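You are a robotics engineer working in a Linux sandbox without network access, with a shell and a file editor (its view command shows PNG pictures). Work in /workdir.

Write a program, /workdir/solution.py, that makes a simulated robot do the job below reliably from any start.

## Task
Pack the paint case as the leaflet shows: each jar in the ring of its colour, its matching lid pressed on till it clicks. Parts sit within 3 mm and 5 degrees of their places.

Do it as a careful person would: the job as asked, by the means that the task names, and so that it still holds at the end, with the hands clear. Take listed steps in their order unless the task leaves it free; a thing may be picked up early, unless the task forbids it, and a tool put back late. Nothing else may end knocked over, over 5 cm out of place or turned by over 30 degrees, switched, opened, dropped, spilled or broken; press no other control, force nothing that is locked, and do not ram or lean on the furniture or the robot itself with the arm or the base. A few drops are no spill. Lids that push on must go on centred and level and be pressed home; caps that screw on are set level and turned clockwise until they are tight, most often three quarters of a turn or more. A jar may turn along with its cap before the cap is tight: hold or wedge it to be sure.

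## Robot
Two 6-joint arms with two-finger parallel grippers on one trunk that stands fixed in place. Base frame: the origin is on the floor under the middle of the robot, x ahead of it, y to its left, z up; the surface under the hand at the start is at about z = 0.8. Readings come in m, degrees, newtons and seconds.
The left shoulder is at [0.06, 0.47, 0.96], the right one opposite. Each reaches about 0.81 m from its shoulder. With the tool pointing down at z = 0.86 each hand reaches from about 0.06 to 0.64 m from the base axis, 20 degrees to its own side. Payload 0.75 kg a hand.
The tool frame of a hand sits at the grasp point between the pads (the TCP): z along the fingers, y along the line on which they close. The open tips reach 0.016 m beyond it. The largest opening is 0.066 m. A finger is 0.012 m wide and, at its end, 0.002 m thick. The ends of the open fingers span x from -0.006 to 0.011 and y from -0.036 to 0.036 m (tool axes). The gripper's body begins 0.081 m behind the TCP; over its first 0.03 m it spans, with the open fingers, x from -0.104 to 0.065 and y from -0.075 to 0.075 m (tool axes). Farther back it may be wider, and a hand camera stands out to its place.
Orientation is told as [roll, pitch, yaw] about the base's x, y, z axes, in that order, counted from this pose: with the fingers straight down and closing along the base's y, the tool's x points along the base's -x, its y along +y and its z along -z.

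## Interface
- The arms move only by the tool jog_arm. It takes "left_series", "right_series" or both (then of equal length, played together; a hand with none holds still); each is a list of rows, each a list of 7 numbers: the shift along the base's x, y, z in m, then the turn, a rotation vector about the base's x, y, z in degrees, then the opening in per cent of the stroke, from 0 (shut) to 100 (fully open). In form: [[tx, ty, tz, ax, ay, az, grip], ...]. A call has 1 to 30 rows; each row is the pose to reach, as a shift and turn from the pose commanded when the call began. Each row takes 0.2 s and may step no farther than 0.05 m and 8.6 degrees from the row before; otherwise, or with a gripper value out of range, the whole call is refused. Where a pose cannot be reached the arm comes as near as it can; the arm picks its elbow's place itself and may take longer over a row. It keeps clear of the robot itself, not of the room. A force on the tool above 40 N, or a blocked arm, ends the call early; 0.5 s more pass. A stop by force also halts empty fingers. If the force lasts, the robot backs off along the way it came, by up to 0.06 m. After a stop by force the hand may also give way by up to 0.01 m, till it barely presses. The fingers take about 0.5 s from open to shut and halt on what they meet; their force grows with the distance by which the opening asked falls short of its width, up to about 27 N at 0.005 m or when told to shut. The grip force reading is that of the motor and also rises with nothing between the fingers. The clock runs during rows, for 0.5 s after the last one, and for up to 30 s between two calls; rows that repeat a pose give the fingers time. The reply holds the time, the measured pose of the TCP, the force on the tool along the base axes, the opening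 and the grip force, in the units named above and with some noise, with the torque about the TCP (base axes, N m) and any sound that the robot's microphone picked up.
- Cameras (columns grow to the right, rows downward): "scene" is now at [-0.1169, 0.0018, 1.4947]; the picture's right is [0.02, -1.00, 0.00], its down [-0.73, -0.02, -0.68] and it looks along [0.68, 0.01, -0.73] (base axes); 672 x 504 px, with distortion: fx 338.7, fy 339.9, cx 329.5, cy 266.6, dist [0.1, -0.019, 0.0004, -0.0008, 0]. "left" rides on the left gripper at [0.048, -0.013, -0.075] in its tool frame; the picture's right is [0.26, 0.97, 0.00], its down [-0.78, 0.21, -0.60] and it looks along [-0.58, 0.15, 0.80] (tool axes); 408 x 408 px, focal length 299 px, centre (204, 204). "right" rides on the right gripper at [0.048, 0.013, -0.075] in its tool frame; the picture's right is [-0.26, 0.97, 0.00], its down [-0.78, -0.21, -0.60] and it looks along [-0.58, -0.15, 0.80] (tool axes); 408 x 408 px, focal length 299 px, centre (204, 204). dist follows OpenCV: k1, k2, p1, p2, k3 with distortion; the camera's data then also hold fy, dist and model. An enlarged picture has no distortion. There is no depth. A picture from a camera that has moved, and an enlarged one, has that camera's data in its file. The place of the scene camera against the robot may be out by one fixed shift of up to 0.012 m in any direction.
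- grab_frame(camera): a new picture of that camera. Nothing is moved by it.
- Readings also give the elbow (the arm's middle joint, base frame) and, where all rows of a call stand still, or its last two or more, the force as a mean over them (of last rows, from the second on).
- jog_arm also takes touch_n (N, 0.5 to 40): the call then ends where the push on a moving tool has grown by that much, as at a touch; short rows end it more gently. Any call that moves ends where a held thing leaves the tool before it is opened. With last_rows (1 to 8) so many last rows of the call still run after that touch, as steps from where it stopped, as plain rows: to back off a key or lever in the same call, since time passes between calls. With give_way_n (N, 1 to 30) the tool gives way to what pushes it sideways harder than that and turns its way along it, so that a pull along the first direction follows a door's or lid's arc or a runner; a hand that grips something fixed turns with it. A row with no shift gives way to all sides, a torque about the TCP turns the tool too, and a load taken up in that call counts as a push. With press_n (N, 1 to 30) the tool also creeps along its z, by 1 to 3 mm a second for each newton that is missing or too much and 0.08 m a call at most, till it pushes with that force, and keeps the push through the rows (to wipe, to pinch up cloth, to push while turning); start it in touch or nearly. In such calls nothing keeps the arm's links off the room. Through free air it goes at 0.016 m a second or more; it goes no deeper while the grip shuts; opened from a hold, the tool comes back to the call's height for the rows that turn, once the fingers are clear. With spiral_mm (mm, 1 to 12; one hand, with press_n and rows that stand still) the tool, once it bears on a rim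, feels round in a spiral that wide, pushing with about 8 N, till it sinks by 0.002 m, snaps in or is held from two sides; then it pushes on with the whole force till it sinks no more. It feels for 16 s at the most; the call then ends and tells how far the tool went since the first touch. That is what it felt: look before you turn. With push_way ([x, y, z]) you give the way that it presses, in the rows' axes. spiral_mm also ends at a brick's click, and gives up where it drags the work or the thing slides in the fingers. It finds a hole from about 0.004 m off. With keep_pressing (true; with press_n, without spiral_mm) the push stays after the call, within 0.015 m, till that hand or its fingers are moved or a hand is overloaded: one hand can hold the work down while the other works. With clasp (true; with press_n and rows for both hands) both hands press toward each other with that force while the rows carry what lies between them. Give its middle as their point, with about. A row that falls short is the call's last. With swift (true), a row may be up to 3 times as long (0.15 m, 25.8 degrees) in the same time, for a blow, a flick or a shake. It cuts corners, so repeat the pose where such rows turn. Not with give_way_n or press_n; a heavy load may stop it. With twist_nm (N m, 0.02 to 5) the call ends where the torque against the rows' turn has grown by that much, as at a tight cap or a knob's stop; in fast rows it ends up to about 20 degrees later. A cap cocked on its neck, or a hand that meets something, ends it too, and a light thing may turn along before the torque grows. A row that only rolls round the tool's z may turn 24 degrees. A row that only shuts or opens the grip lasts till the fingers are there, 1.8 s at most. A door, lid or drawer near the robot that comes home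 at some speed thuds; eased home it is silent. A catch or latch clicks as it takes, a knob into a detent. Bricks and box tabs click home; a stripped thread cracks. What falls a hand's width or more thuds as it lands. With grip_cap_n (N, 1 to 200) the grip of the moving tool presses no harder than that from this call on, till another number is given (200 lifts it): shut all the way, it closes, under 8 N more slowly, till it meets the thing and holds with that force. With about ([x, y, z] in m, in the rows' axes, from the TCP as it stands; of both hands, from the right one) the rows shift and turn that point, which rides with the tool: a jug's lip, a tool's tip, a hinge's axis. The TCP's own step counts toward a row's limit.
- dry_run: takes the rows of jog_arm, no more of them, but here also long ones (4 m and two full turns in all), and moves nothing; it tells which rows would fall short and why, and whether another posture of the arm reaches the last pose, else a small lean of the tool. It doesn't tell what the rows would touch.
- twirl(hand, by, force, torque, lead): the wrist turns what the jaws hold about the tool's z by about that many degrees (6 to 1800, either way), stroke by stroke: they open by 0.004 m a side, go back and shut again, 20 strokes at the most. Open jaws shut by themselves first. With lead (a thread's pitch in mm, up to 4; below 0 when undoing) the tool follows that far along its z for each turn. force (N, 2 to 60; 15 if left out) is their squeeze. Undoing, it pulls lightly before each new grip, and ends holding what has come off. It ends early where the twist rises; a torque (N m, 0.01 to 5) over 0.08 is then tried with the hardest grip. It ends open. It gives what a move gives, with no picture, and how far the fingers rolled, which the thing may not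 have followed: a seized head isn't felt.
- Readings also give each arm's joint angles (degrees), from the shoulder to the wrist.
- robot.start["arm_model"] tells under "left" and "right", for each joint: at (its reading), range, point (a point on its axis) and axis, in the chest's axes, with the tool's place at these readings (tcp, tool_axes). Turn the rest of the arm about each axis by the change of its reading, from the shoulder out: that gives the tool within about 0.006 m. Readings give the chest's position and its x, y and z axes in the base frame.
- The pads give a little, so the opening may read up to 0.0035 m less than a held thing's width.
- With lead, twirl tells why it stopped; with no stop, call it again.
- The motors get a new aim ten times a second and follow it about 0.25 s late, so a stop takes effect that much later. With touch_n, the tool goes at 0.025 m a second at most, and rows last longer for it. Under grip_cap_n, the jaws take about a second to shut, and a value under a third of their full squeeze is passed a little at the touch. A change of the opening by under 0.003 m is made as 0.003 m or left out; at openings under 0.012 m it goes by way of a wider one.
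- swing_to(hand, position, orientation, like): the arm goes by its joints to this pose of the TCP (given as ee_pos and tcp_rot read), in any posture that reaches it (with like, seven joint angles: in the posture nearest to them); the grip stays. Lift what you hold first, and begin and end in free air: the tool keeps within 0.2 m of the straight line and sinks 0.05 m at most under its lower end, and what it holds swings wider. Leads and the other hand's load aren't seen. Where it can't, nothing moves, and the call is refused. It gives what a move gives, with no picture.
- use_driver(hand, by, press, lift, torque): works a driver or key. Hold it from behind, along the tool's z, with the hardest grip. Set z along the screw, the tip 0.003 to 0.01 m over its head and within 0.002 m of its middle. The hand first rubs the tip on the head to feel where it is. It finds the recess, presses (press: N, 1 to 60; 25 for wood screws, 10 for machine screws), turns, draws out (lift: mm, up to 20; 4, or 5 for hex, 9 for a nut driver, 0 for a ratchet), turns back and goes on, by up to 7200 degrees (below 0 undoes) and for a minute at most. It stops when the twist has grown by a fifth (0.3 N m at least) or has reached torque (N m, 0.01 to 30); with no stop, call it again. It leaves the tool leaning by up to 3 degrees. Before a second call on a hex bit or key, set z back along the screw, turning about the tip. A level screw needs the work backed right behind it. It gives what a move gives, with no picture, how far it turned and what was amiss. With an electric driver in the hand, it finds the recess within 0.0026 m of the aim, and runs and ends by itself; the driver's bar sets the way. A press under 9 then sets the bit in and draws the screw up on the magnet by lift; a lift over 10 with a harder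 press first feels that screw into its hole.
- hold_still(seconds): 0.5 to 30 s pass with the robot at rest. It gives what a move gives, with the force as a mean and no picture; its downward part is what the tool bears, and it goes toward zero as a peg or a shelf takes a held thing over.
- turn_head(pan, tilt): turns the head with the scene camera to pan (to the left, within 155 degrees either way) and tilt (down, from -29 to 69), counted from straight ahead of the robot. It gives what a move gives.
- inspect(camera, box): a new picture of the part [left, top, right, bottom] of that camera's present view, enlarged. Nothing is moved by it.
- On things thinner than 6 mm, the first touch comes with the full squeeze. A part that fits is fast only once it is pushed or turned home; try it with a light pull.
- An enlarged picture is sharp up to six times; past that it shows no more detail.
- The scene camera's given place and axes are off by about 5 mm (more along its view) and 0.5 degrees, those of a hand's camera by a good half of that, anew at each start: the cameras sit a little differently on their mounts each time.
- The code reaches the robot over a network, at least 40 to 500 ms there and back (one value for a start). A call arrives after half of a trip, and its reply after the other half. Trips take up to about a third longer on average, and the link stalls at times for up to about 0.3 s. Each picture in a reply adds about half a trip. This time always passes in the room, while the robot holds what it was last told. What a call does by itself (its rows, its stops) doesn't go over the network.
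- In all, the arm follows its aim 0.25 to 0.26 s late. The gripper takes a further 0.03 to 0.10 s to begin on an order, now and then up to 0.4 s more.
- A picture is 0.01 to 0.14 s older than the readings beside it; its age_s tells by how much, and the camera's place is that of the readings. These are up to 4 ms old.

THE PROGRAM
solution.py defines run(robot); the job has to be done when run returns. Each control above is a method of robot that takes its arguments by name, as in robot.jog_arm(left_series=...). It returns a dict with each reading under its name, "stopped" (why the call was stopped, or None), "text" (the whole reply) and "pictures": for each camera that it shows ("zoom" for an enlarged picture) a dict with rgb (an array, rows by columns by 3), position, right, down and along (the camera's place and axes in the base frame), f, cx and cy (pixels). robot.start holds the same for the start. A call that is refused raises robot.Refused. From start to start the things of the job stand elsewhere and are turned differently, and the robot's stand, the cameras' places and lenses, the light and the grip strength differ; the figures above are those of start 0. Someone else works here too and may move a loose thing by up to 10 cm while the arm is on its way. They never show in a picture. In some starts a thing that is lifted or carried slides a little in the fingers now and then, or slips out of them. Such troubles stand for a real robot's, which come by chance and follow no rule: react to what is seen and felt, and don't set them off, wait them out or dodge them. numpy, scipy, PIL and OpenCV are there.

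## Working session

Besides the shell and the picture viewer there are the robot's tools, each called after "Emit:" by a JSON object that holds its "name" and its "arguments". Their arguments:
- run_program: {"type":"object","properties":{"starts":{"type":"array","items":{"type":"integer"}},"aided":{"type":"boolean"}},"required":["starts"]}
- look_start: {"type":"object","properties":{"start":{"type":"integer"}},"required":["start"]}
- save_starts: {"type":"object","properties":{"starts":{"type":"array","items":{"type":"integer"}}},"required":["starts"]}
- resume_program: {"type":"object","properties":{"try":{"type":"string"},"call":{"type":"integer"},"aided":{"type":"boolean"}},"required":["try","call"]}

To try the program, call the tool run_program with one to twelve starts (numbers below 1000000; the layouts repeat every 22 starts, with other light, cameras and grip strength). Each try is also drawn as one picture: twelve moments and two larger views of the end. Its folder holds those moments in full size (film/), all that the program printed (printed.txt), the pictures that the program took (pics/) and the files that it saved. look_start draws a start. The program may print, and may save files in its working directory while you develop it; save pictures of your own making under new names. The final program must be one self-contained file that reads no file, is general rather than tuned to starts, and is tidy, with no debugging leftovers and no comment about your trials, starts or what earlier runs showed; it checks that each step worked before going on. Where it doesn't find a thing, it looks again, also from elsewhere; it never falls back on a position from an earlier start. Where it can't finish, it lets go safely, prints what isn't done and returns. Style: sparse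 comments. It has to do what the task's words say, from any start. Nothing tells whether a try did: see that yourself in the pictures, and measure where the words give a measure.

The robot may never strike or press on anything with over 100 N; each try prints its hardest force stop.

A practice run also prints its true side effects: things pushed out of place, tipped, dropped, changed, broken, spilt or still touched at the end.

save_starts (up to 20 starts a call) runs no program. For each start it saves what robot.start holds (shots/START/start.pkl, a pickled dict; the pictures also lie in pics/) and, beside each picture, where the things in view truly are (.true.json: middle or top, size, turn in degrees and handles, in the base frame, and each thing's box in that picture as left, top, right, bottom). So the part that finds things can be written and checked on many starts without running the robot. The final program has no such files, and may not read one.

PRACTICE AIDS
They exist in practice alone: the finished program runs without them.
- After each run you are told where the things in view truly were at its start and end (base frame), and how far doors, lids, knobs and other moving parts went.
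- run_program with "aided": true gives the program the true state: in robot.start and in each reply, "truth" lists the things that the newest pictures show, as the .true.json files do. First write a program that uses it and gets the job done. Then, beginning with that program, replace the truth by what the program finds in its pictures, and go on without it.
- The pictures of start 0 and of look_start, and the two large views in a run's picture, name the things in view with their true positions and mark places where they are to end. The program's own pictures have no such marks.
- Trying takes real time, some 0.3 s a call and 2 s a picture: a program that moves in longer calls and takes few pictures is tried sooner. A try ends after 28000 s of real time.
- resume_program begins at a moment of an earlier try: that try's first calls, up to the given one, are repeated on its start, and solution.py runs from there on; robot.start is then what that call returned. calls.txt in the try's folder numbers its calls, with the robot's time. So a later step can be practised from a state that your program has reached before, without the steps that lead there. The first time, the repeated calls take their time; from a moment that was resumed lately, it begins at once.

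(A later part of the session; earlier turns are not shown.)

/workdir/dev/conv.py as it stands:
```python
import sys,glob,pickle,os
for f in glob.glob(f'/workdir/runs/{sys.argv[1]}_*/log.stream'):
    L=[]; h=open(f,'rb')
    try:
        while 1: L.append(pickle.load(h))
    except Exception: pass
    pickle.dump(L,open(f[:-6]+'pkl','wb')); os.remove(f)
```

View /tmp/m2.jpg

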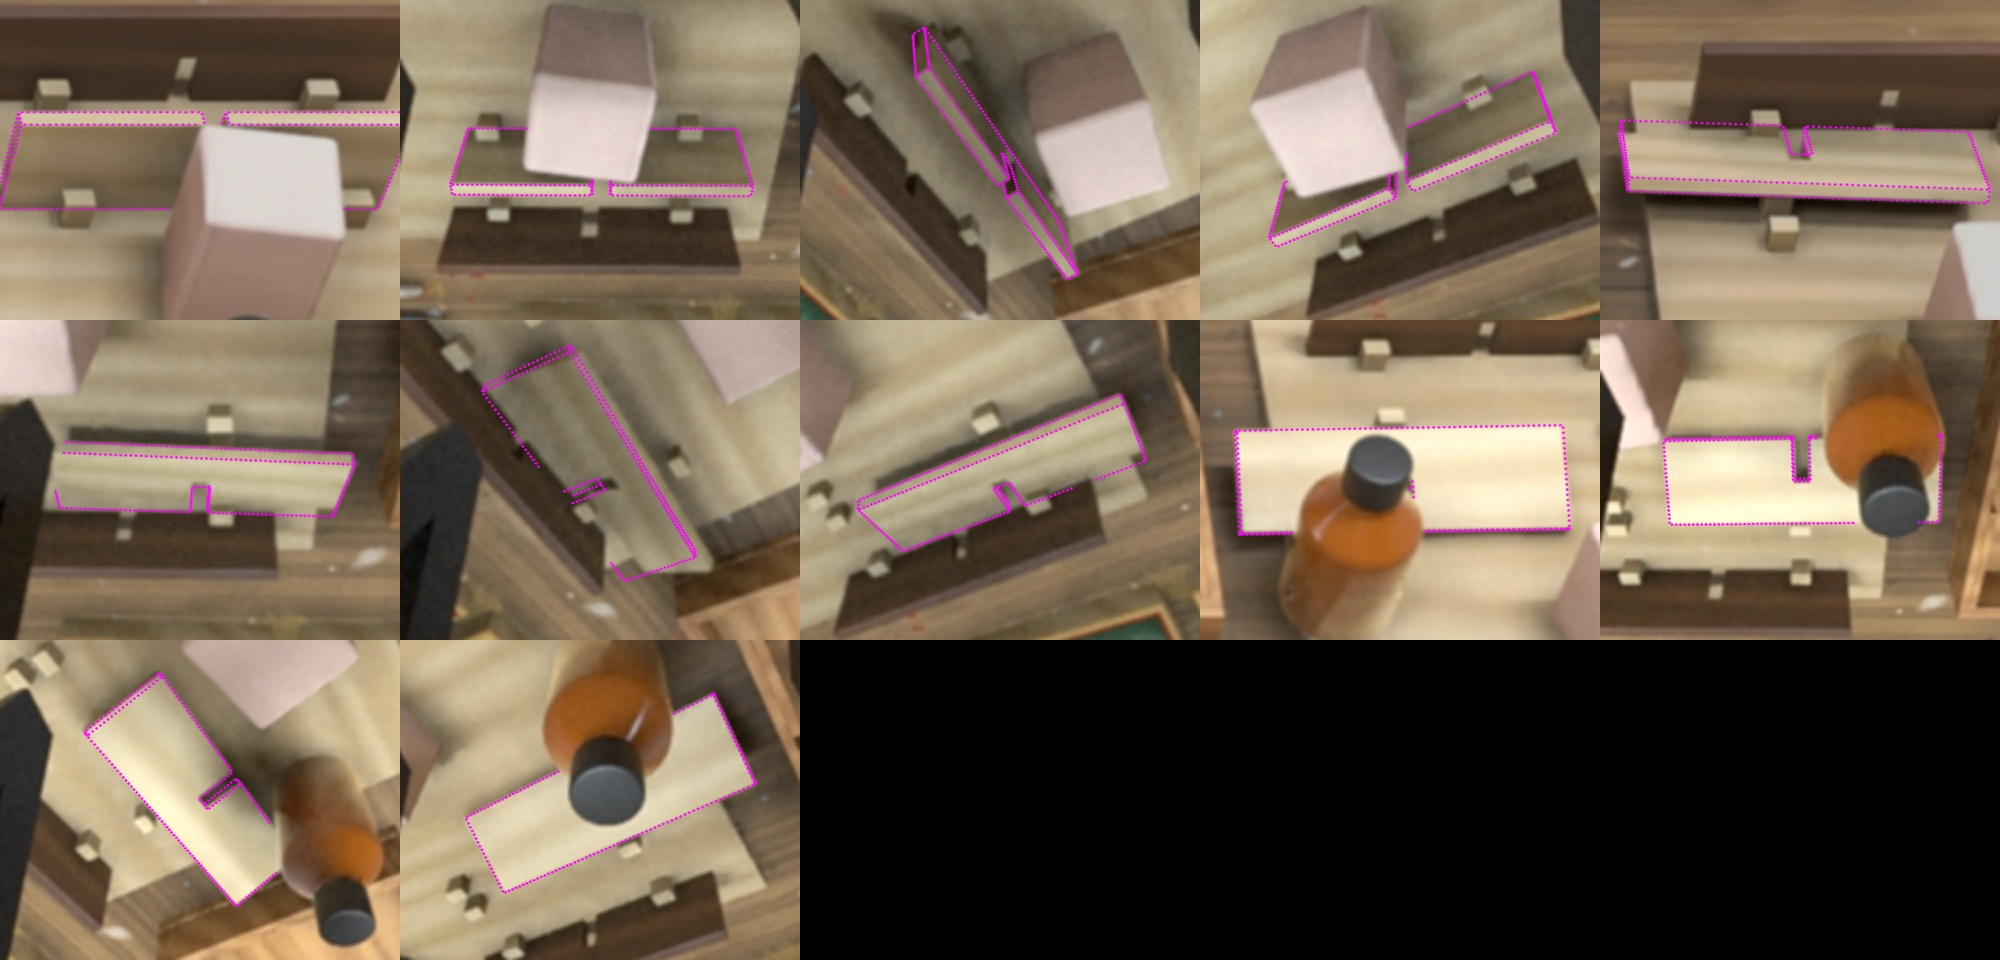

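Emit:
{"name": "run_program", "arguments": {"starts": [2002,2003,2004,2005,2006,2007,2008,2009], "aided": true}}

```text
start 2002: the program ran to its end; ended at 224 s after 114 calls; force stops 0; side effects: none; picture: runs/039_start2002/film.png
truly, at the start (base frame, m): beech paint case middle [0.47, -0.001, 0.817], turned -96.0 degrees; white pigment jar middle [0.47, 0.384, 0.831], turned -90.0 degrees; yellow pigment jar middle [0.57, 0.323, 0.831], turned -31.0 degrees; red pigment jar middle [0.54, 0.456, 0.831], turned -90.0 degrees; green pigment jar middle [0.603, 0.256, 0.826], turned 166.0 degrees; blue pigment jar middle [0.481, 0.487, 0.831], turned 134.0 degrees; black pigment jar middle [0.526, 0.388, 0.831], turned 139.0 degrees; pale divider middle [0.5, -0.275, 0.828], turned -90.0 degrees; dark divider middle [0.55, -0.275, 0.828], turned -90.0 degrees; teal stone muller middle [0.522, -0.451, 0.841], turned 79.0 degrees; brown binder bottle middle [0.37, -0.243, 0.851], turned -89.0 degrees; white mixing cup middle [0.454, -0.394, 0.836], turned 92.0 degrees; pink brush soap middle [0.459, -0.274, 0.837], turned 171.0 degrees; white jar lid middle [0.395, 0.502, 0.812], turned 68.0 degrees; yellow jar lid middle [0.392, 0.363, 0.814], turned 127.0 degrees; red jar lid middle [0.47, 0.24, 0.814], turned -90.0 degrees
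truly, at the end (base frame, m): beech paint case middle [0.47, -0.001, 0.817], turned -96.0 degrees; white pigment jar middle [0.47, 0.384, 0.831], turned -90.0 degrees; yellow pigment jar middle [0.57, 0.323, 0.831], turned -31.0 degrees; red pigment jar middle [0.54, 0.456, 0.831], turned -90.0 degrees; green pigment jar middle [0.603, 0.256, 0.826], turned 166.0 degrees; blue pigment jar middle [0.481, 0.487, 0.831], turned 134.0 degrees; black pigment jar middle [0.526, 0.388, 0.831], turned 139.0 degrees; pale divider middle [0.46, -0.093, 0.829], turned -96.0 degrees; dark divider middle [0.46, -0.094, 0.829], turned 174.0 degrees; teal stone muller middle [0.522, -0.451, 0.841], turned 79.0 degrees; brown binder bottle middle [0.37, -0.243, 0.851], turned -89.0 degrees; white mixing cup middle [0.454, -0.394, 0.836], turned 92.0 degrees; pink brush soap middle [0.458, -0.274, 0.837], turned 170.0 degrees; white jar lid middle [0.395, 0.502, 0.812], turned 68.0 degrees; yellow jar lid middle [0.392, 0.363, 0.814], turned 127.0 degrees; red jar lid middle [0.47, 0.24, 0.814], turned -90.0 degrees
dropped
The case is packed.
END calls 114 t=466 clock=224 270416

start 2003: the program ran to its end; ended at 266 s after 97 calls; force stops 0; side effects: none; picture: runs/039_start2003/film.png
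truly, at the start (base frame, m): beech paint case middle [0.421, 0.057, 0.817], turned -94.0 degrees; white pigment jar middle [0.411, 0.435, 0.831], turned -87.0 degrees; yellow pigment jar middle [0.503, 0.333, 0.831], turned -81.0 degrees; red pigment jar middle [0.506, 0.522, 0.831], turned -4.0 degrees; green pigment jar middle [0.54, 0.268, 0.827], turned 81.0 degrees; blue pigment jar middle [0.407, 0.507, 0.831], turned -87.0 degrees; black pigment jar middle [0.475, 0.418, 0.831], turned 8.0 degrees; pale divider middle [0.45, -0.225, 0.828], turned -90.0 degrees; dark divider middle [0.5, -0.225, 0.828], turned -90.0 degrees; teal stone muller middle [0.509, -0.402, 0.84], turned -107.0 degrees; brown binder bottle middle [0.328, -0.218, 0.851], turned -86.0 degrees; white mixing cup middle [0.351, -0.356, 0.836], turned 56.0 degrees; pink brush soap middle [0.385, -0.243, 0.837], turned 1.0 degrees; white jar lid middle [0.316, 0.504, 0.814], turned 3.0 degrees; yellow jar lid middle [0.345, 0.359, 0.814], turned -87.0 degrees; red jar lid middle [0.418, 0.291, 0.814], turned -87.0 degrees
truly, at the end (base frame, m): beech paint case middle [0.421, 0.057, 0.817], turned -94.0 degrees; white pigment jar middle [0.411, 0.435, 0.831], turned -87.0 degrees; yellow pigment jar middle [0.503, 0.333, 0.831], turned -81.0 degrees; red pigment jar middle [0.506, 0.522, 0.831], turned -4.0 degrees; green pigment jar middle [0.54, 0.268, 0.827], turned 81.0 degrees; blue pigment jar middle [0.407, 0.507, 0.831], turned -87.0 degrees; black pigment jar middle [0.475, 0.418, 0.831], turned 8.0 degrees; pale divider middle [0.414, -0.035, 0.829], turned 86.0 degrees; dark divider middle [0.5, -0.225, 0.828], turned -90.0 degrees; teal stone muller middle [0.509,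 -0.402, 0.84], turned -107.0 degrees; brown binder bottle middle [0.328, -0.218, 0.851], turned -87.0 degrees; white mixing cup middle [0.351, -0.356, 0.836], turned 56.0 degrees; pink brush soap middle [0.385, -0.243, 0.837], turned 1.0 degrees; white jar lid middle [0.316, 0.504, 0.814], turned 3.0 degrees; yellow jar lid middle [0.345, 0.359, 0.814], turned -87.0 degrees; red jar lid middle [0.418, 0.291, 0.814], turned -87.0 degrees
dropped
ENOUGH
Not done: dark divider
END calls 97 t=498 clock=266 260136

start 2004: the program ran to its end; ended at 769 s after 193 calls; force stops 0; side effects: none; picture: runs/039_start2004/film.png
truly, at the start (base frame, m): beech paint case middle [0.356, -0.051, 0.817], turned -101.0 degrees; white pigment jar middle [0.37, 0.334, 0.831], turned -90.0 degrees; yellow pigment jar middle [0.469, 0.249, 0.831], turned 169.0 degrees; red pigment jar middle [0.46, 0.401, 0.831], turned 55.0 degrees; green pigment jar middle [0.471, 0.189, 0.831], turned -150.0 degrees; blue pigment jar middle [0.37, 0.406, 0.831], turned -90.0 degrees; black pigment jar middle [0.44, 0.334, 0.831], turned -90.0 degrees; pale divider middle [0.422, -0.348, 0.828], turned -91.0 degrees; dark divider middle [0.472, -0.349, 0.828], turned -91.0 degrees; teal stone muller middle [0.372, -0.454, 0.844], turned -49.0 degrees; brown binder bottle middle [0.368, -0.264, 0.851], turned -91.0 degrees; white mixing cup middle [0.237, -0.311, 0.822], turned -101.0 degrees; pink brush soap middle [0.294, -0.466, 0.837], turned 36.0 degrees; white jar lid middle [0.296, 0.446, 0.814], turned 162.0 degrees; yellow jar lid middle [0.3, 0.262, 0.814], turned -90.0 degrees; red jar lid middle [0.37, 0.19, 0.814], turned -90.0 degrees
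truly, at the end (base frame, m): beech paint case middle [0.356, -0.051, 0.817], turned -101.0 degrees; white pigment jar middle [0.37, 0.334, 0.831], turned -90.0 degrees; yellow pigment jar middle [0.469, 0.249, 0.831], turned 169.0 degrees; red pigment jar middle [0.46, 0.401, 0.831], turned 55.0 degrees; green pigment jar middle [0.471, 0.189, 0.831], turned -150.0 degrees; blue pigment jar middle [0.37, 0.406, 0.831], turned -90.0 degrees; black pigment jar middle [0.44, 0.334, 0.831], turned -90.0 degrees; pale divider middle [0.339, -0.142, 0.829], turned -101.0 degrees; dark divider middle [0.453, -0.289, 0.819], turned -91.0 degrees; teal stone muller middle [0.372, -0.454, 0.844], turned -49.0 degrees; brown binder bottle middle [0.368, -0.264, 0.851], turned -91.0 degrees; white mixing cup middle [0.237, -0.311, 0.822], turned -101.0 degrees; pink brush soap middle [0.294, -0.466, 0.837], turned 36.0 degrees; white jar lid middle [0.296, 0.446, 0.814], turned 162.0 degrees; yellow jar lid middle [0.3, 0.262, 0.814], turned -90.0 degrees; red jar lid middle [0.37, 0.19, 0.814], turned -90.0 degrees
dropped
the dark divider was not found
the dark divider was not found
the dark divider was not found
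ENOUGH
Not done: dark divider
END calls 193 t=1177 clock=738 270660

start 2005: the program ran to its end; ended at 243 s after 99 calls; force stops 0; side effects: none; picture: runs/039_start2005/film.png
truly, at the start (base frame, m): beech paint case middle [0.478, 0.053, 0.817], turned -88.0 degrees; white pigment jar middle [0.478, 0.424, 0.831], turned -141.0 degrees; yellow pigment jar middle [0.613, 0.362, 0.818], turned 93.0 degrees; red pigment jar middle [0.547, 0.54, 0.831], turned -70.0 degrees; green pigment jar middle [0.54, 0.29, 0.831], turned -90.0 degrees; blue pigment jar middle [0.473, 0.525, 0.831], turned -102.0 degrees; black pigment jar middle [0.613, 0.45, 0.818], turned -87.0 degrees; pale divider middle [0.494, -0.233, 0.828], turned -85.0 degrees; dark divider middle [0.544, -0.229, 0.828], turned -85.0 degrees; teal stone muller middle [0.526, -0.356, 0.844], turned -85.0 degrees; brown binder bottle middle [0.431, -0.158, 0.851], turned -37.0 degrees; white mixing cup middle [0.356, -0.365, 0.832], turned -43.0 degrees; pink brush soap middle [0.35, -0.271, 0.834], turned -83.0 degrees; white jar lid middle [0.384, 0.501, 0.814], turned 24.0 degrees; yellow jar lid middle [0.373, 0.373, 0.814], turned -93.0 degrees; red jar lid middle [0.441, 0.303, 0.814], turned -110.0 degrees
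truly, at the end (base frame, m): beech paint case middle [0.478, 0.053, 0.817], turned -88.0 degrees; white pigment jar middle [0.478, 0.424, 0.831], turned -141.0 degrees; yellow pigment jar middle [0.613, 0.362, 0.818], turned 93.0 degrees; red pigment jar middle [0.547, 0.54, 0.831], turned -70.0 degrees; green pigment jar middle [0.54, 0.29, 0.831], turned -90.0 degrees; blue pigment jar middle [0.473, 0.525, 0.831], turned -102.0 degrees; black pigment jar middle [0.613, 0.45, 0.818], turned -87.0 degrees; pale divider middle [0.482, -0.039, 0.829], turned -87.0 degrees; dark divider middle [0.544, -0.229, 0.828], turned -85.0 degrees; teal stone muller middle [0.526, -0.356, 0.844], turned -85.0 degrees; brown binder bottle middle [0.431, -0.158, 0.851], turned -37.0 degrees; white mixing cup middle [0.356, -0.365, 0.832], turned -43.0 degrees; pink brush soap middle [0.35, -0.271, 0.834], turned -83.0 degrees; white jar lid middle [0.384, 0.501, 0.814], turned 24.0 degrees; yellow jar lid middle [0.373, 0.373, 0.814], turned -93.0 degrees; red jar lid middle [0.441, 0.303, 0.814], turned -110.0 degrees
dropped
ENOUGH
Not done: dark divider
END calls 99 t=485 clock=242 260212

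start 2006: the program ran to its end; ended at 179 s after 80 calls; force stops 0; side effects: none; picture: runs/039_start2006/film.png
truly, at the start (base frame, m): beech paint case middle [0.516, -0.08, 0.817], turned -90.0 degrees; white pigment jar middle [0.535, 0.335, 0.831], turned -92.0 degrees; yellow pigment jar middle [0.603, 0.261, 0.831], turned -92.0 degrees; red pigment jar middle [0.607, 0.405, 0.831], turned -92.0 degrees; green pigment jar middle [0.629, 0.19, 0.831], turned 133.0 degrees; blue pigment jar middle [0.537, 0.407, 0.831], turned -92.0 degrees; black pigment jar middle [0.633, 0.325, 0.831], turned -22.0 degrees; pale divider middle [0.569, -0.356, 0.828], turned -90.0 degrees; dark divider middle [0.619, -0.356, 0.828], turned -90.0 degrees; teal stone muller middle [0.45, -0.405, 0.844], turned 137.0 degrees; brown binder bottle middle [0.489, -0.307, 0.851], turned -90.0 degrees; white mixing cup middle [0.4, -0.52, 0.828], turned -103.0 degrees; pink brush soap middle [0.525, -0.39, 0.837], turned -148.0 degrees; white jar lid middle [0.43, 0.406, 0.813], turned 166.0 degrees; yellow jar lid middle [0.463, 0.265, 0.814], turned -92.0 degrees; red jar lid middle [0.531, 0.191, 0.814], turned -92.0 degrees
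truly, at the end (base frame, m): beech paint case middle [0.516, -0.08, 0.817], turned -90.0 degrees; white pigment jar middle [0.535, 0.335, 0.831], turned -92.0 degrees; yellow pigment jar middle [0.603, 0.261, 0.831], turned -92.0 degrees; red pigment jar middle [0.607, 0.405, 0.831], turned -92.0 degrees; green pigment jar middle [0.629, 0.19, 0.831], turned 133.0 degrees; blue pigment jar middle [0.537, 0.407, 0.831], turned -92.0 degrees; black pigment jar middle [0.633, 0.325, 0.831], turned -22.0 degrees; pale divider middle [0.516, -0.173, 0.829], turned 90.0 degrees; dark divider middle [0.619, -0.356, 0.828], turned -90.0 degrees; teal stone muller middle [0.45, -0.405, 0.844], turned 137.0 degrees; brown binder bottle middle [0.488, -0.307, 0.851], turned -90.0 degrees; white mixing cup middle [0.4, -0.52, 0.828], turned -103.0 degrees; pink brush soap middle [0.525, -0.39, 0.837], turned -148.0 degrees; white jar lid middle [0.43, 0.406, 0.813], turned 166.0 degrees; yellow jar lid middle [0.463, 0.265, 0.814], turned -92.0 degrees; red jar lid middle [0.531, 0.191, 0.814], turned -92.0 degrees
dropped
ENOUGH
Not done: dark divider
END calls 80 t=347 clock=179 255308

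start 2007: the program ran to its end; ended at 376 s after 162 calls; force stops 13, the hardest at 55 N; side effects: none; picture: runs/039_start2007/film.png
truly, at the start (base frame, m): beech paint case middle [0.45, 0.058, 0.817], turned -96.0 degrees; white pigment jar middle [0.42, 0.434, 0.831], turned -90.0 degrees; yellow pigment jar middle [0.49, 0.362, 0.831], turned -90.0 degrees; red pigment jar middle [0.539, 0.546, 0.827], turned 118.0 degrees; green pigment jar middle [0.49, 0.29, 0.831], turned -90.0 degrees; blue pigment jar middle [0.441, 0.493, 0.831], turned 20.0 degrees; black pigment jar middle [0.521, 0.426, 0.831], turned 171.0 degrees; pale divider middle [0.436, -0.231, 0.828], turned -90.0 degrees; dark divider middle [0.486, -0.231, 0.828], turned -90.0 degrees; teal stone muller middle [0.502, -0.385, 0.844], turned 135.0 degrees; brown binder bottle middle [0.341, -0.165, 0.851], turned 175.0 degrees; white mixing cup middle [0.355, -0.386, 0.836], turned 107.0 degrees; pink brush soap middle [0.394, -0.238, 0.837], turned -179.0 degrees; white jar lid middle [0.321, 0.543, 0.811], turned 171.0 degrees; yellow jar lid middle [0.331, 0.369, 0.814], turned -156.0 degrees; red jar lid middle [0.42, 0.29, 0.814], turned -90.0 degrees
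truly, at the end (base frame, m): beech paint case middle [0.45, 0.058, 0.817], turned -96.0 degrees; white pigment jar middle [0.42, 0.434, 0.831], turned -90.0 degrees; yellow pigment jar middle [0.49, 0.362, 0.831], turned -90.0 degrees; red pigment jar middle [0.539, 0.546, 0.827], turned 118.0 degrees; green pigment jar middle [0.49, 0.29, 0.831], turned -90.0 degrees; blue pigment jar middle [0.441, 0.493, 0.831], turned 20.0 degrees; black pigment jar middle [0.521, 0.426, 0.831], turned 171.0 degrees; pale divider middle [0.502, -0.205, 0.819], turned -90.0 degrees; dark divider middle [0.535, -0.204, 0.828], turned -90.0 degrees; teal stone muller middle [0.546, -0.362, 0.844], turned 134.0 degrees; brown binder bottle middle [0.385, -0.143, 0.851], turned 176.0 degrees; white mixing cup middle [0.4, -0.363, 0.836], turned 107.0 degrees; pink brush soap middle [0.439, -0.218, 0.837], turned 179.0 degrees; white jar lid middle [0.321, 0.543, 0.811], turned 171.0 degrees; yellow jar lid middle [0.331, 0.369, 0.814], turned -156.0 degrees; red jar lid middle [0.42, 0.29, 0.814], turned -90.0 degrees
dropped
the right arm was stopped: stopped in row 3 (right hand): the force on the tool passed its limit at 43 N (the 
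something is in the way of the fingers at the pale divider
the right arm was stopped: stopped in row 5 (right hand): the force on the tool passed its limit at 48 N (the 
the pale divider has to be taken in another way
the right arm was stopped: stopped in row 4 (right hand): the force on the tool passed its limit at 47 N (the 
the right arm was stopped: stopped in row 4 (right hand): the force on the tool passed its limit at 55 N (the 
the right arm was stopped: stopped in row 4 (right hand): the force on the tool passed its limit at 48 N (the 
the right arm was stopped: stopped in row 4 (right hand): the force on the tool passed its limit at 52 N (the 
the right arm was stopped: stopped in row 5 (right hand): the force on the tool passed its limit at 51 N (the 
the right arm was stopped: stopped in row 5 (right hand): the force on the tool passed its limit at 41 N (the 
the right arm was stopped: stopped in row 5 (right hand): the force on the tool passed its limit at 40 N (the 
the right arm was stopped: stopped in row 5 (right hand): the force on the tool passed its limit at 45 N (the 
the right arm was stopped: stopped in row 5 (right hand): the force on the tool passed its limit at 50 N (the 
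the right arm was stopped: stopped in row 4 (right hand): the force on the tool passed its limit at 48 N (the 
the right arm was stopped: stopped in row 4 (right hand): the force on the tool passed its limit at 40 N (the 
ENOUGH
Not done: pale divider, dark divider
END calls 162 t=646 clock=376 272092

start 2008: the program ran to its end; ended at 249 s after 99 calls; force stops 0; side effects: none; picture: runs/039_start2008/film.png
truly, at the start (base frame, m): beech paint case middle [0.38, 0.01, 0.817], turned -90.0 degrees; white pigment jar middle [0.37, 0.384, 0.831], turned -90.0 degrees; yellow pigment jar middle [0.44, 0.312, 0.831], turned -90.0 degrees; red pigment jar middle [0.463, 0.51, 0.827], turned -144.0 degrees; green pigment jar middle [0.49, 0.424, 0.827], turned -78.0 degrees; blue pigment jar middle [0.342, 0.461, 0.831], turned -49.0 degrees; black pigment jar middle [0.43, 0.41, 0.831], turned -5.0 degrees; pale divider middle [0.4, -0.275, 0.828], turned -90.0 degrees; dark divider middle [0.45, -0.275, 0.828], turned -90.0 degrees; teal stone muller middle [0.438, -0.403, 0.844], turned 67.0 degrees; brown binder bottle middle [0.33, -0.198, 0.851], turned 144.0 degrees; white mixing cup middle [0.3, -0.432, 0.836], turned -67.0 degrees; pink brush soap middle [0.307, -0.299, 0.837], turned 11.0 degrees; white jar lid middle [0.264, 0.452, 0.813], turned 54.0 degrees; yellow jar lid middle [0.293, 0.323, 0.814], turned 106.0 degrees; red jar lid middle [0.311, 0.217, 0.814], turned 81.0 degrees
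truly, at the end (base frame, m): beech paint case middle [0.38, 0.01, 0.817], turned -90.0 degrees; white pigment jar middle [0.37, 0.384, 0.831], turned -90.0 degrees; yellow pigment jar middle [0.44, 0.312, 0.831], turned -90.0 degrees; red pigment jar middle [0.463, 0.51, 0.827], turned -144.0 degrees; green pigment jar middle [0.49, 0.424, 0.827], turned -78.0 degrees; blue pigment jar middle [0.342, 0.461, 0.831], turned -49.0 degrees; black pigment jar middle [0.43, 0.41, 0.831], turned -5.0 degrees; pale divider middle [0.38, -0.083, 0.829], turned -90.0 degrees; dark divider middle [0.45, -0.275, 0.828], turned -90.0 degrees; teal stone muller middle [0.438, -0.403, 0.844], turned 67.0 degrees; brown binder bottle middle [0.33, -0.198, 0.851], turned 143.0 degrees; white mixing cup middle [0.3, -0.432, 0.836], turned -67.0 degrees; pink brush soap middle [0.307, -0.299, 0.837], turned 11.0 degrees; white jar lid middle [0.264, 0.452, 0.813], turned 54.0 degrees; yellow jar lid middle [0.293, 0.323, 0.814], turned 106.0 degrees; red jar lid middle [0.311, 0.217, 0.814], turned 81.0 degrees
dropped
ENOUGH
Not done: dark divider
END calls 99 t=464 clock=248 258580

start 2009: the program ran to its end; ended at 345 s after 168 calls; force stops 9, the hardest at 54 N; side effects: pc low is still touched; picture: runs/039_start2009/film.png
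truly, at the start (base frame, m): beech paint case middle [0.409, 0.054, 0.817], turned -82.0 degrees; white pigment jar middle [0.37, 0.434, 0.831], turned -90.0 degrees; yellow pigment jar middle [0.471, 0.354, 0.831], turned 161.0 degrees; red pigment jar middle [0.431, 0.522, 0.831], turned -128.0 degrees; green pigment jar middle [0.513, 0.277, 0.818], turned 94.0 degrees; blue pigment jar middle [0.337, 0.526, 0.831], turned -68.0 degrees; black pigment jar middle [0.466, 0.414, 0.831], turned 8.0 degrees; pale divider middle [0.4, -0.225, 0.828], turned -90.0 degrees; dark divider middle [0.45, -0.225, 0.828], turned -90.0 degrees; teal stone muller middle [0.388, -0.4, 0.841], turned -124.0 degrees; brown binder bottle middle [0.351, -0.176, 0.851], turned -1.0 degrees; white mixing cup middle [0.282, -0.355, 0.836], turned -109.0 degrees; pink brush soap middle [0.288, -0.249, 0.837], turned 142.0 degrees; white jar lid middle [0.267, 0.538, 0.812], turned 76.0 degrees; yellow jar lid middle [0.3, 0.362, 0.814], turned -90.0 degrees; red jar lid middle [0.37, 0.29, 0.814], turned -90.0 degrees
truly, at the end (base frame, m): beech paint case middle [0.409, 0.054, 0.817], turned -82.0 degrees; white pigment jar middle [0.37, 0.434, 0.831], turned -90.0 degrees; yellow pigment jar middle [0.471, 0.354, 0.831], turned 161.0 degrees; red pigment jar middle [0.431, 0.522, 0.831], turned -128.0 degrees; green pigment jar middle [0.513, 0.277, 0.818], turned 94.0 degrees; blue pigment jar middle [0.337, 0.526, 0.831], turned -68.0 degrees; black pigment jar middle [0.466, 0.414, 0.831], turned 8.0 degrees; pale divider middle [0.254, -0.491, 1.116], turned -2.0 degrees; dark divider middle [0.518, -0.191, 0.828], turned -86.0 degrees; teal stone muller middle [0.404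, -0.388, 0.836], turned -159.0 degrees; brown binder bottle middle [0.413, -0.153, 0.851], turned 4.0 degrees; white mixing cup middle [0.355, -0.337, 0.836], turned -105.0 degrees; pink brush soap middle [0.355, -0.23, 0.837], turned 145.0 degrees; white jar lid middle [0.267, 0.538, 0.812], turned 76.0 degrees; yellow jar lid middle [0.3, 0.362, 0.814], turned -90.0 degrees; red jar lid middle [0.37, 0.29, 0.814], turned -90.0 degrees
dropped
the right arm was stopped: stopped in row 4 (right hand): the force on the tool passed its limit at 46 N (the 
the right arm was stopped: stopped in row 5 (right hand): the force on the tool passed its limit at 46 N (the 
the right arm was stopped: stopped in row 4 (right hand): the force on the tool passed its limit at 54 N (the 
the right arm was stopped: stopped in row 4 (right hand): the force on the tool passed its limit at 46 N (the 
the right arm was stopped: stopped in row 5 (right hand): the force on the tool passed its limit at 46 N (the 
something is in the way of the fingers at the pale divider
the right arm was stopped: stopped in row 4 (right hand): the force on the tool passed its limit at 50 N (the 
the right arm was stopped: stopped in row 4 (right hand): the force on the tool passed its limit at 45 N (the 
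the right arm was stopped: stopped in row 5 (right hand): the force on the tool passed its limit at 40 N (the 
the right arm was stopped: stopped in row 4 (right hand): the force on the tool passed its limit at 44 N (the 
something is in the way of the fingers at the pale divider
something is in the way of the fingers at the pale divider
something is in the way of the fingers at the pale divider
the pale divider has to be taken in another way
ENOUGH
Not done: pale divider, dark divider
END calls 168 t=617 clock=345 258056
```

```bash
cd /workdir; python3 dev/conv.py 039; for s in 2002 2003 2005 2006 2008; do echo == $s; cut -c1-150 runs/039_start$s/log.txt | sed -n '/^dropped/,$p' | grep -E "TRUE|GOT|fetch|notch|placed|swing|^the|grasp"; done; for s in 2004 2007 2009; do echo == $s; cut -c1-150 runs/039_start$s/log.txt | sed -n '/^dropped/,$p' | head -17; done
```

```text
== 2002
 TRUE dark divider [0.551, -0.269, 0.828] -90.0 0 [0.808, 0.848] 79
 GOT [ 553.66 -272.65  823.77] 90 1
 TRUE dark divider [0.551, -0.269, 0.828] -90.0 0 [0.808, 0.848] 81
 GOT [ 551.16 -271.58  826.28] 90 1
[81] fetch dark divider right cost 0.1 lean 0 pinch [-33.   0.  28.] tilt 1 stops 1 t=406 clock=172
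  [88] grasp dark divider [-0.26 -0.66 -0.55  0.1  -0.1   0.07] lean 0 z 0.8066
  [112] placed dark divider [ 0.12 -0.15  0.38 -0.75  0.36 -0.17] true@112 [ 0.32 -0.13 -0.  ] tilt 0
== 2003
 TRUE pale divider [0.414, -0.17, 0.811] -74.0 90 [0.808, 0.814] 51
 GOT [ 418.7  -174.71  807.64] -73 89
 TRUE pale divider [0.414, -0.17, 0.811] -74.0 90 [0.808, 0.814] 53
 GOT [ 415.2  -172.34  811.52] -74 90
[53] fetch pale divider right cost 11.9 lean 90 pinch [22.  -3.4 20. ] tilt 90 stops 1 t=385 clock=160
  [60] grasp pale divider [ 0.17  0.8   1.62  0.06 -0.08 -0.07] lean 1 z 0.8099
  [67] notch pale divider lead 16.3
  [67] notch pale divider lead 25.1
  [96] placed pale divider [-0.    0.12 -0.29  0.08 -0.    0.34] true@96 [-0.74 -0.57 -0.  ] tilt 0
== 2005
 TRUE pale divider [0.473, -0.211, 0.82] -90.0 112 [0.808, 0.832] 54
 TRUE pale divider [0.473, -0.211, 0.82] -90.0 112 [0.808, 0.832] 54
 TRUE pale divider [0.473, -0.211, 0.82] -90.0 112 [0.808, 0.832] 56
 GOT [ 466.56 -208.18  817.38] -89 113
[56] fetch pale divider right cost 12.3 lean 106 pinch [-22.     2.11  20.61] tilt 113 stops 1 t=390 clock=159
  [63] grasp pale divider [-0.59 -0.02  0.65  0.11 -0.23  0.03] lean 6 z 0.8251
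  [69] notch pale divider lead 13.9
  [69] notch pale divider lead 16.7
  [81] swing pale divider 0.35/0.72 0.05/0.70 0.07/0.67 0.05/0.61 0.11/0.70 0.35/0.72 0.35/0.72 0.26/0.72 0.13/0.87 0.14/0.92 0.18/0.76 0.19/0.76
  [98] placed pale divider [-0.49  0.04  0.   -0.12  0.25  0.39] true@98 [-0.92  0.79 -0.  ] tilt 0
== 2006
 TRUE pale divider [0.553, -0.331, 0.828] -87.0 0 [0.808, 0.848] 48
 GOT [ 557.83 -332.25  824.72] 93 1
 TRUE pale divider [0.553, -0.331, 0.828] -87.0 0 [0.808, 0.848] 50
 GOT [ 557.48 -331.96  825.13] 94 1
[50] fetch pale divider right cost 0.1 lean 0 pinch [-25.   0.  28.] tilt 1 stops 1 t=286 clock=116
  [58] grasp pale divider [-0.25  1.05 -0.27  0.1  -0.31 -0.  ] lean 0 z 0.8068
  [79] placed pale divider [ 0.59 -0.53  0.48  0.02 -0.42 -0.16] true@79 [ 0. -0. -0.] tilt 0
== 2008
 TRUE pale divider [0.402, -0.222, 0.822] -94.0 92 [0.801, 0.843] 54
 GOT [ 423.63 -226.74  808.55] -88 87
 TRUE pale divider [0.402, -0.222, 0.822] -94.0 92 [0.801, 0.843] 56
 GOT [ 411.71 -220.57  823.55] 86 93
[56] fetch pale divider right cost 11.5 lean 90 pinch [-22.   1.  20.] tilt 93 stops 1 t=358 clock=157
  [63] grasp pale divider [ 0.48 -2.    0.63 -0.11 -0.15 -0.24] lean 8 z 0.8225
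  [69] notch pale divider lead 5.4
  [69] notch pale divider lead 10.6
  [98] placed pale divider [-0.29  0.03 -0.04  0.06  0.19  0.32] true@98 [ 0. -0. -0.] tilt 0
== 2004
dropped
 TRUE dark divider [0.453, -0.289, 0.819] -91.0 63 [0.807, 0.831] 77
  search s dark divider [(0.2, 16, (508, -307)), (0.14, 43, (504, -305)), (0.14, 43, (504, -307))]
 TRUE dark divider [0.453, -0.289, 0.819] -91.0 63 [0.807, 0.831] 77
  search s dark divider [(0.2, 16, (508, -307)), (0.14, 43, (504, -305)), (0.14, 43, (504, -307))]
 TRUE dark divider [0.453, -0.289, 0.819] -91.0 63 [0.807, 0.831] 79
  search r dark divider [(0.13, 27, (407, -265)), (-0.06, 1, (469, -387)), (-0.09, 80, (478, -386))]
 TRUE dark divider [0.453, -0.289, 0.819] -91.0 63 [0.807, 0.831] 81
  search r dark divider [(0.25, 1, (425, -233)), (0.07, 55, (491, -310)), (0.07, 54, (491, -308))]
 TRUE dark divider [0.453, -0.289, 0.819] -91.0 63 [0.807, 0.831] 83
  search r dark divider [(0.2, 88, (436, -256)), (0.19, 75, (438, -257)), (0.18, 92, (438, -254))]
 TRUE dark divider [0.453, -0.289, 0.819] -91.0 63 [0.807, 0.831] 86
  search l dark divider [(-0.18, 1, (383, 120)), (-0.42, 20, (331, 141)), (-0.43, 66, (340, 120))]
 TRUE dark divider [0.453, -0.289, 0.819] -91.0 63 [0.807, 0.831] 88
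  search l dark divider [(-0.12, 89, (608, 168)), (-0.14, 94, (606, 208)), (-0.2, 0, (445, 383))]
 TRUE dark divider [0.453, -0.289, 0.819] -91.0 63 [0.807, 0.831] 91
  search r dark divider [(0.33, 66, (445, -290)), (0.33, 66, (445, -290)), (0.33, 65, (448, -287))]
== 2007
dropped
 TRUE pale divider [0.458, -0.227, 0.823] -95.0 90 [0.82, 0.826] 52
  search s pale divider [(0.74, 89, (450, -234)), (0.7, 89, (453, -234)), (0.68, 88, (454, -234))]
 GOT [ 469.1  -235.11  814.43] -96 89
 TRUE pale divider [0.458, -0.227, 0.823] -95.0 90 [0.82, 0.826] 54
  search r pale divider [(0.75, 85, (443, -228)), (0.75, 83, (445, -227)), (0.75, 82, (446, -227))]
 GOT [ 467.89 -234.53  815.74] 84 89
[54] fetch pale divider right cost 23.6 lean 90 pinch [45. -1. 20.] tilt 89 stops 1 t=384 clock=149
the right arm was stopped: stopped in row 3 (right hand): the force on the tool passed its limit at 43 N (the readings are from after the stop); the c
[62] fetch pale divider right cost 25.3 lean 90 pinch [22. -1. 20.] tilt 89 stops 1 t=411 clock=178
  [69] grasp pale divider [ 0.53  1.36  7.45  0.34 -0.8   0.22] lean 2 z 0.8218
something is in the way of the fingers at the pale divider
[70] fetch pale divider right cost 24.4 lean 90 pinch [45.  -3.4 20. ] tilt 89 stops 1 t=428 clock=190
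the right arm was stopped: stopped in row 5 (right hand): the force on the tool passed its limit at 48 N (the readings are from after the stop); the c
[78] fetch pale divider right cost 26.0 lean 90 pinch [-22.    3.4  20. ] tilt 100 stops 1 t=449 clock=211
the pale divider has to be taken in another way
[82] fetch pale divider right cost 25.8 lean 106 pinch [-22.    -2.11  20.61] tilt 114 stops 1 t=463 clock=226
== 2009
dropped
 TRUE pale divider [0.427, -0.222, 0.823] -89.0 90 [0.82, 0.826] 54
  search s pale divider [(0.71, 89, (418, -230)), (0.7, 89, (421, -231)), (0.7, 89, (419, -231))]
 GOT [ 437.97 -230.49  813.58] 90 89
 TRUE pale divider [0.427, -0.222, 0.823] -89.0 90 [0.82, 0.826] 56
  search r pale divider [(0.83, 88, (412, -226)), (0.83, 88, (412, -226)), (0.83, 88, (412, -226))]
 GOT [ 430.83 -227.69  822.64] 91 89
[56] fetch pale divider right cost 25.3 lean 90 pinch [22. -1. 20.] tilt 89 stops 1 t=370 clock=145
the right arm was stopped: stopped in row 4 (right hand): the force on the tool passed its limit at 46 N (the readings are from after the stop); the c
[63] fetch pale divider right cost 25.3 lean 90 pinch [22. -1. 20.] tilt 90 stops 1 t=395 clock=174
the right arm was stopped: stopped in row 5 (right hand): the force on the tool passed its limit at 46 N (the readings are from after the stop); the c
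[70] fetch pale divider right cost 25.3 lean 90 pinch [22. -1. 20.] tilt 90 stops 1 t=408 clock=183
the right arm was stopped: stopped in row 4 (right hand): the force on the tool passed its limit at 54 N (the readings are from after the stop); the c
[77] fetch pale divider right cost 25.3 lean 90 pinch [22. -1. 20.] tilt 90 stops 1 t=421 clock=193
the right arm was stopped: stopped in row 4 (right hand): the force on the tool passed its limit at 46 N (the readings are from after the stop); the c
[84] fetch pale divider right cost 25.3 lean 90 pinch [22. -1. 20.] tilt 90 stops 1 t=435 clock=203
the right arm was stopped: stopped in row 5 (right hand): the force on the tool passed its limit at 46 N (the readings are from after the stop); the c
```

```bash
cd /workdir; ls; ls src dev | head -100; wc -l src/*; cat build.sh
```

```text
__pycache__
build.sh
dev
pics
runs
shots
solution.py
src
start0
dev:
at.py
base0.py
bias.py
colours.pkl
conv.py
dbg.py
drop.py
ds.py
ed.py
endpic.py
flat.py
flat2.py
flat3.py
fr.py
held
hook.py
kin0.py
lg.sh
lib.py
meas1.py
meas2.py
meas3.py
meas4.py
meas5.py
mem.py
mont.py
mos0.py
mp.py
opt.py
pan
rd.py
refine.py
replay.py
rp.sh
sh.py
slips.py
snaps.py
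survey.py
t1.py
t10.py
t11.py
t12.py
t13.py
t14.py
t15.py
t16.py
t17.py
t18.py
t2.py
t20.py
t21.py
t22.py
t23.py
t24.py
t25.py
t26.py
t27.py
t28.py
t29.py
t3.py
t30.py
t31.py
t32.py
t33.py
t34.py
t35.py
t36.py
t37.py
t38.py
t39.py
t4.py
t40.py
t41.py
t42.py
t43.py
t44.py
t45.py
t46.py
t47.py
t48.py
t49.py
t5.py
t50.py
t51.py
t52.py
t6.py
t7.py
t8.py
t9.py
tall.sh
tb.py
td.py
tr.py
unused.py
util.py
x1.py
x2.py
x3.py
   124 src/a_geom.py
   182 src/b_shapes.py
   158 src/c_models.py
   300 src/d_vision.py
    90 src/e_belief.py
   167 src/f_arm.py
    98 src/g_find.py
   169 src/h_plan.py
   362 src/i_cell.py
   636 src/j_job.py
  2286 total
#!/bin/bash
# ./build.sh            -> dev/lib.py only;  ./build.sh final -> clean solution.py;  ./build.sh a.py b.py -> solution.py with dev hooks
cd /workdir; cat src/[a-z]_*.py > dev/lib.py
if [ "$1" = final ]; then grep -v -E "^\s+(trace|trace_search|note)\(self, " dev/lib.py > solution.py; elif [ -n "$1" ]; then (cd dev; cat lib.py hook.py "$@") > solution.py; fi
```

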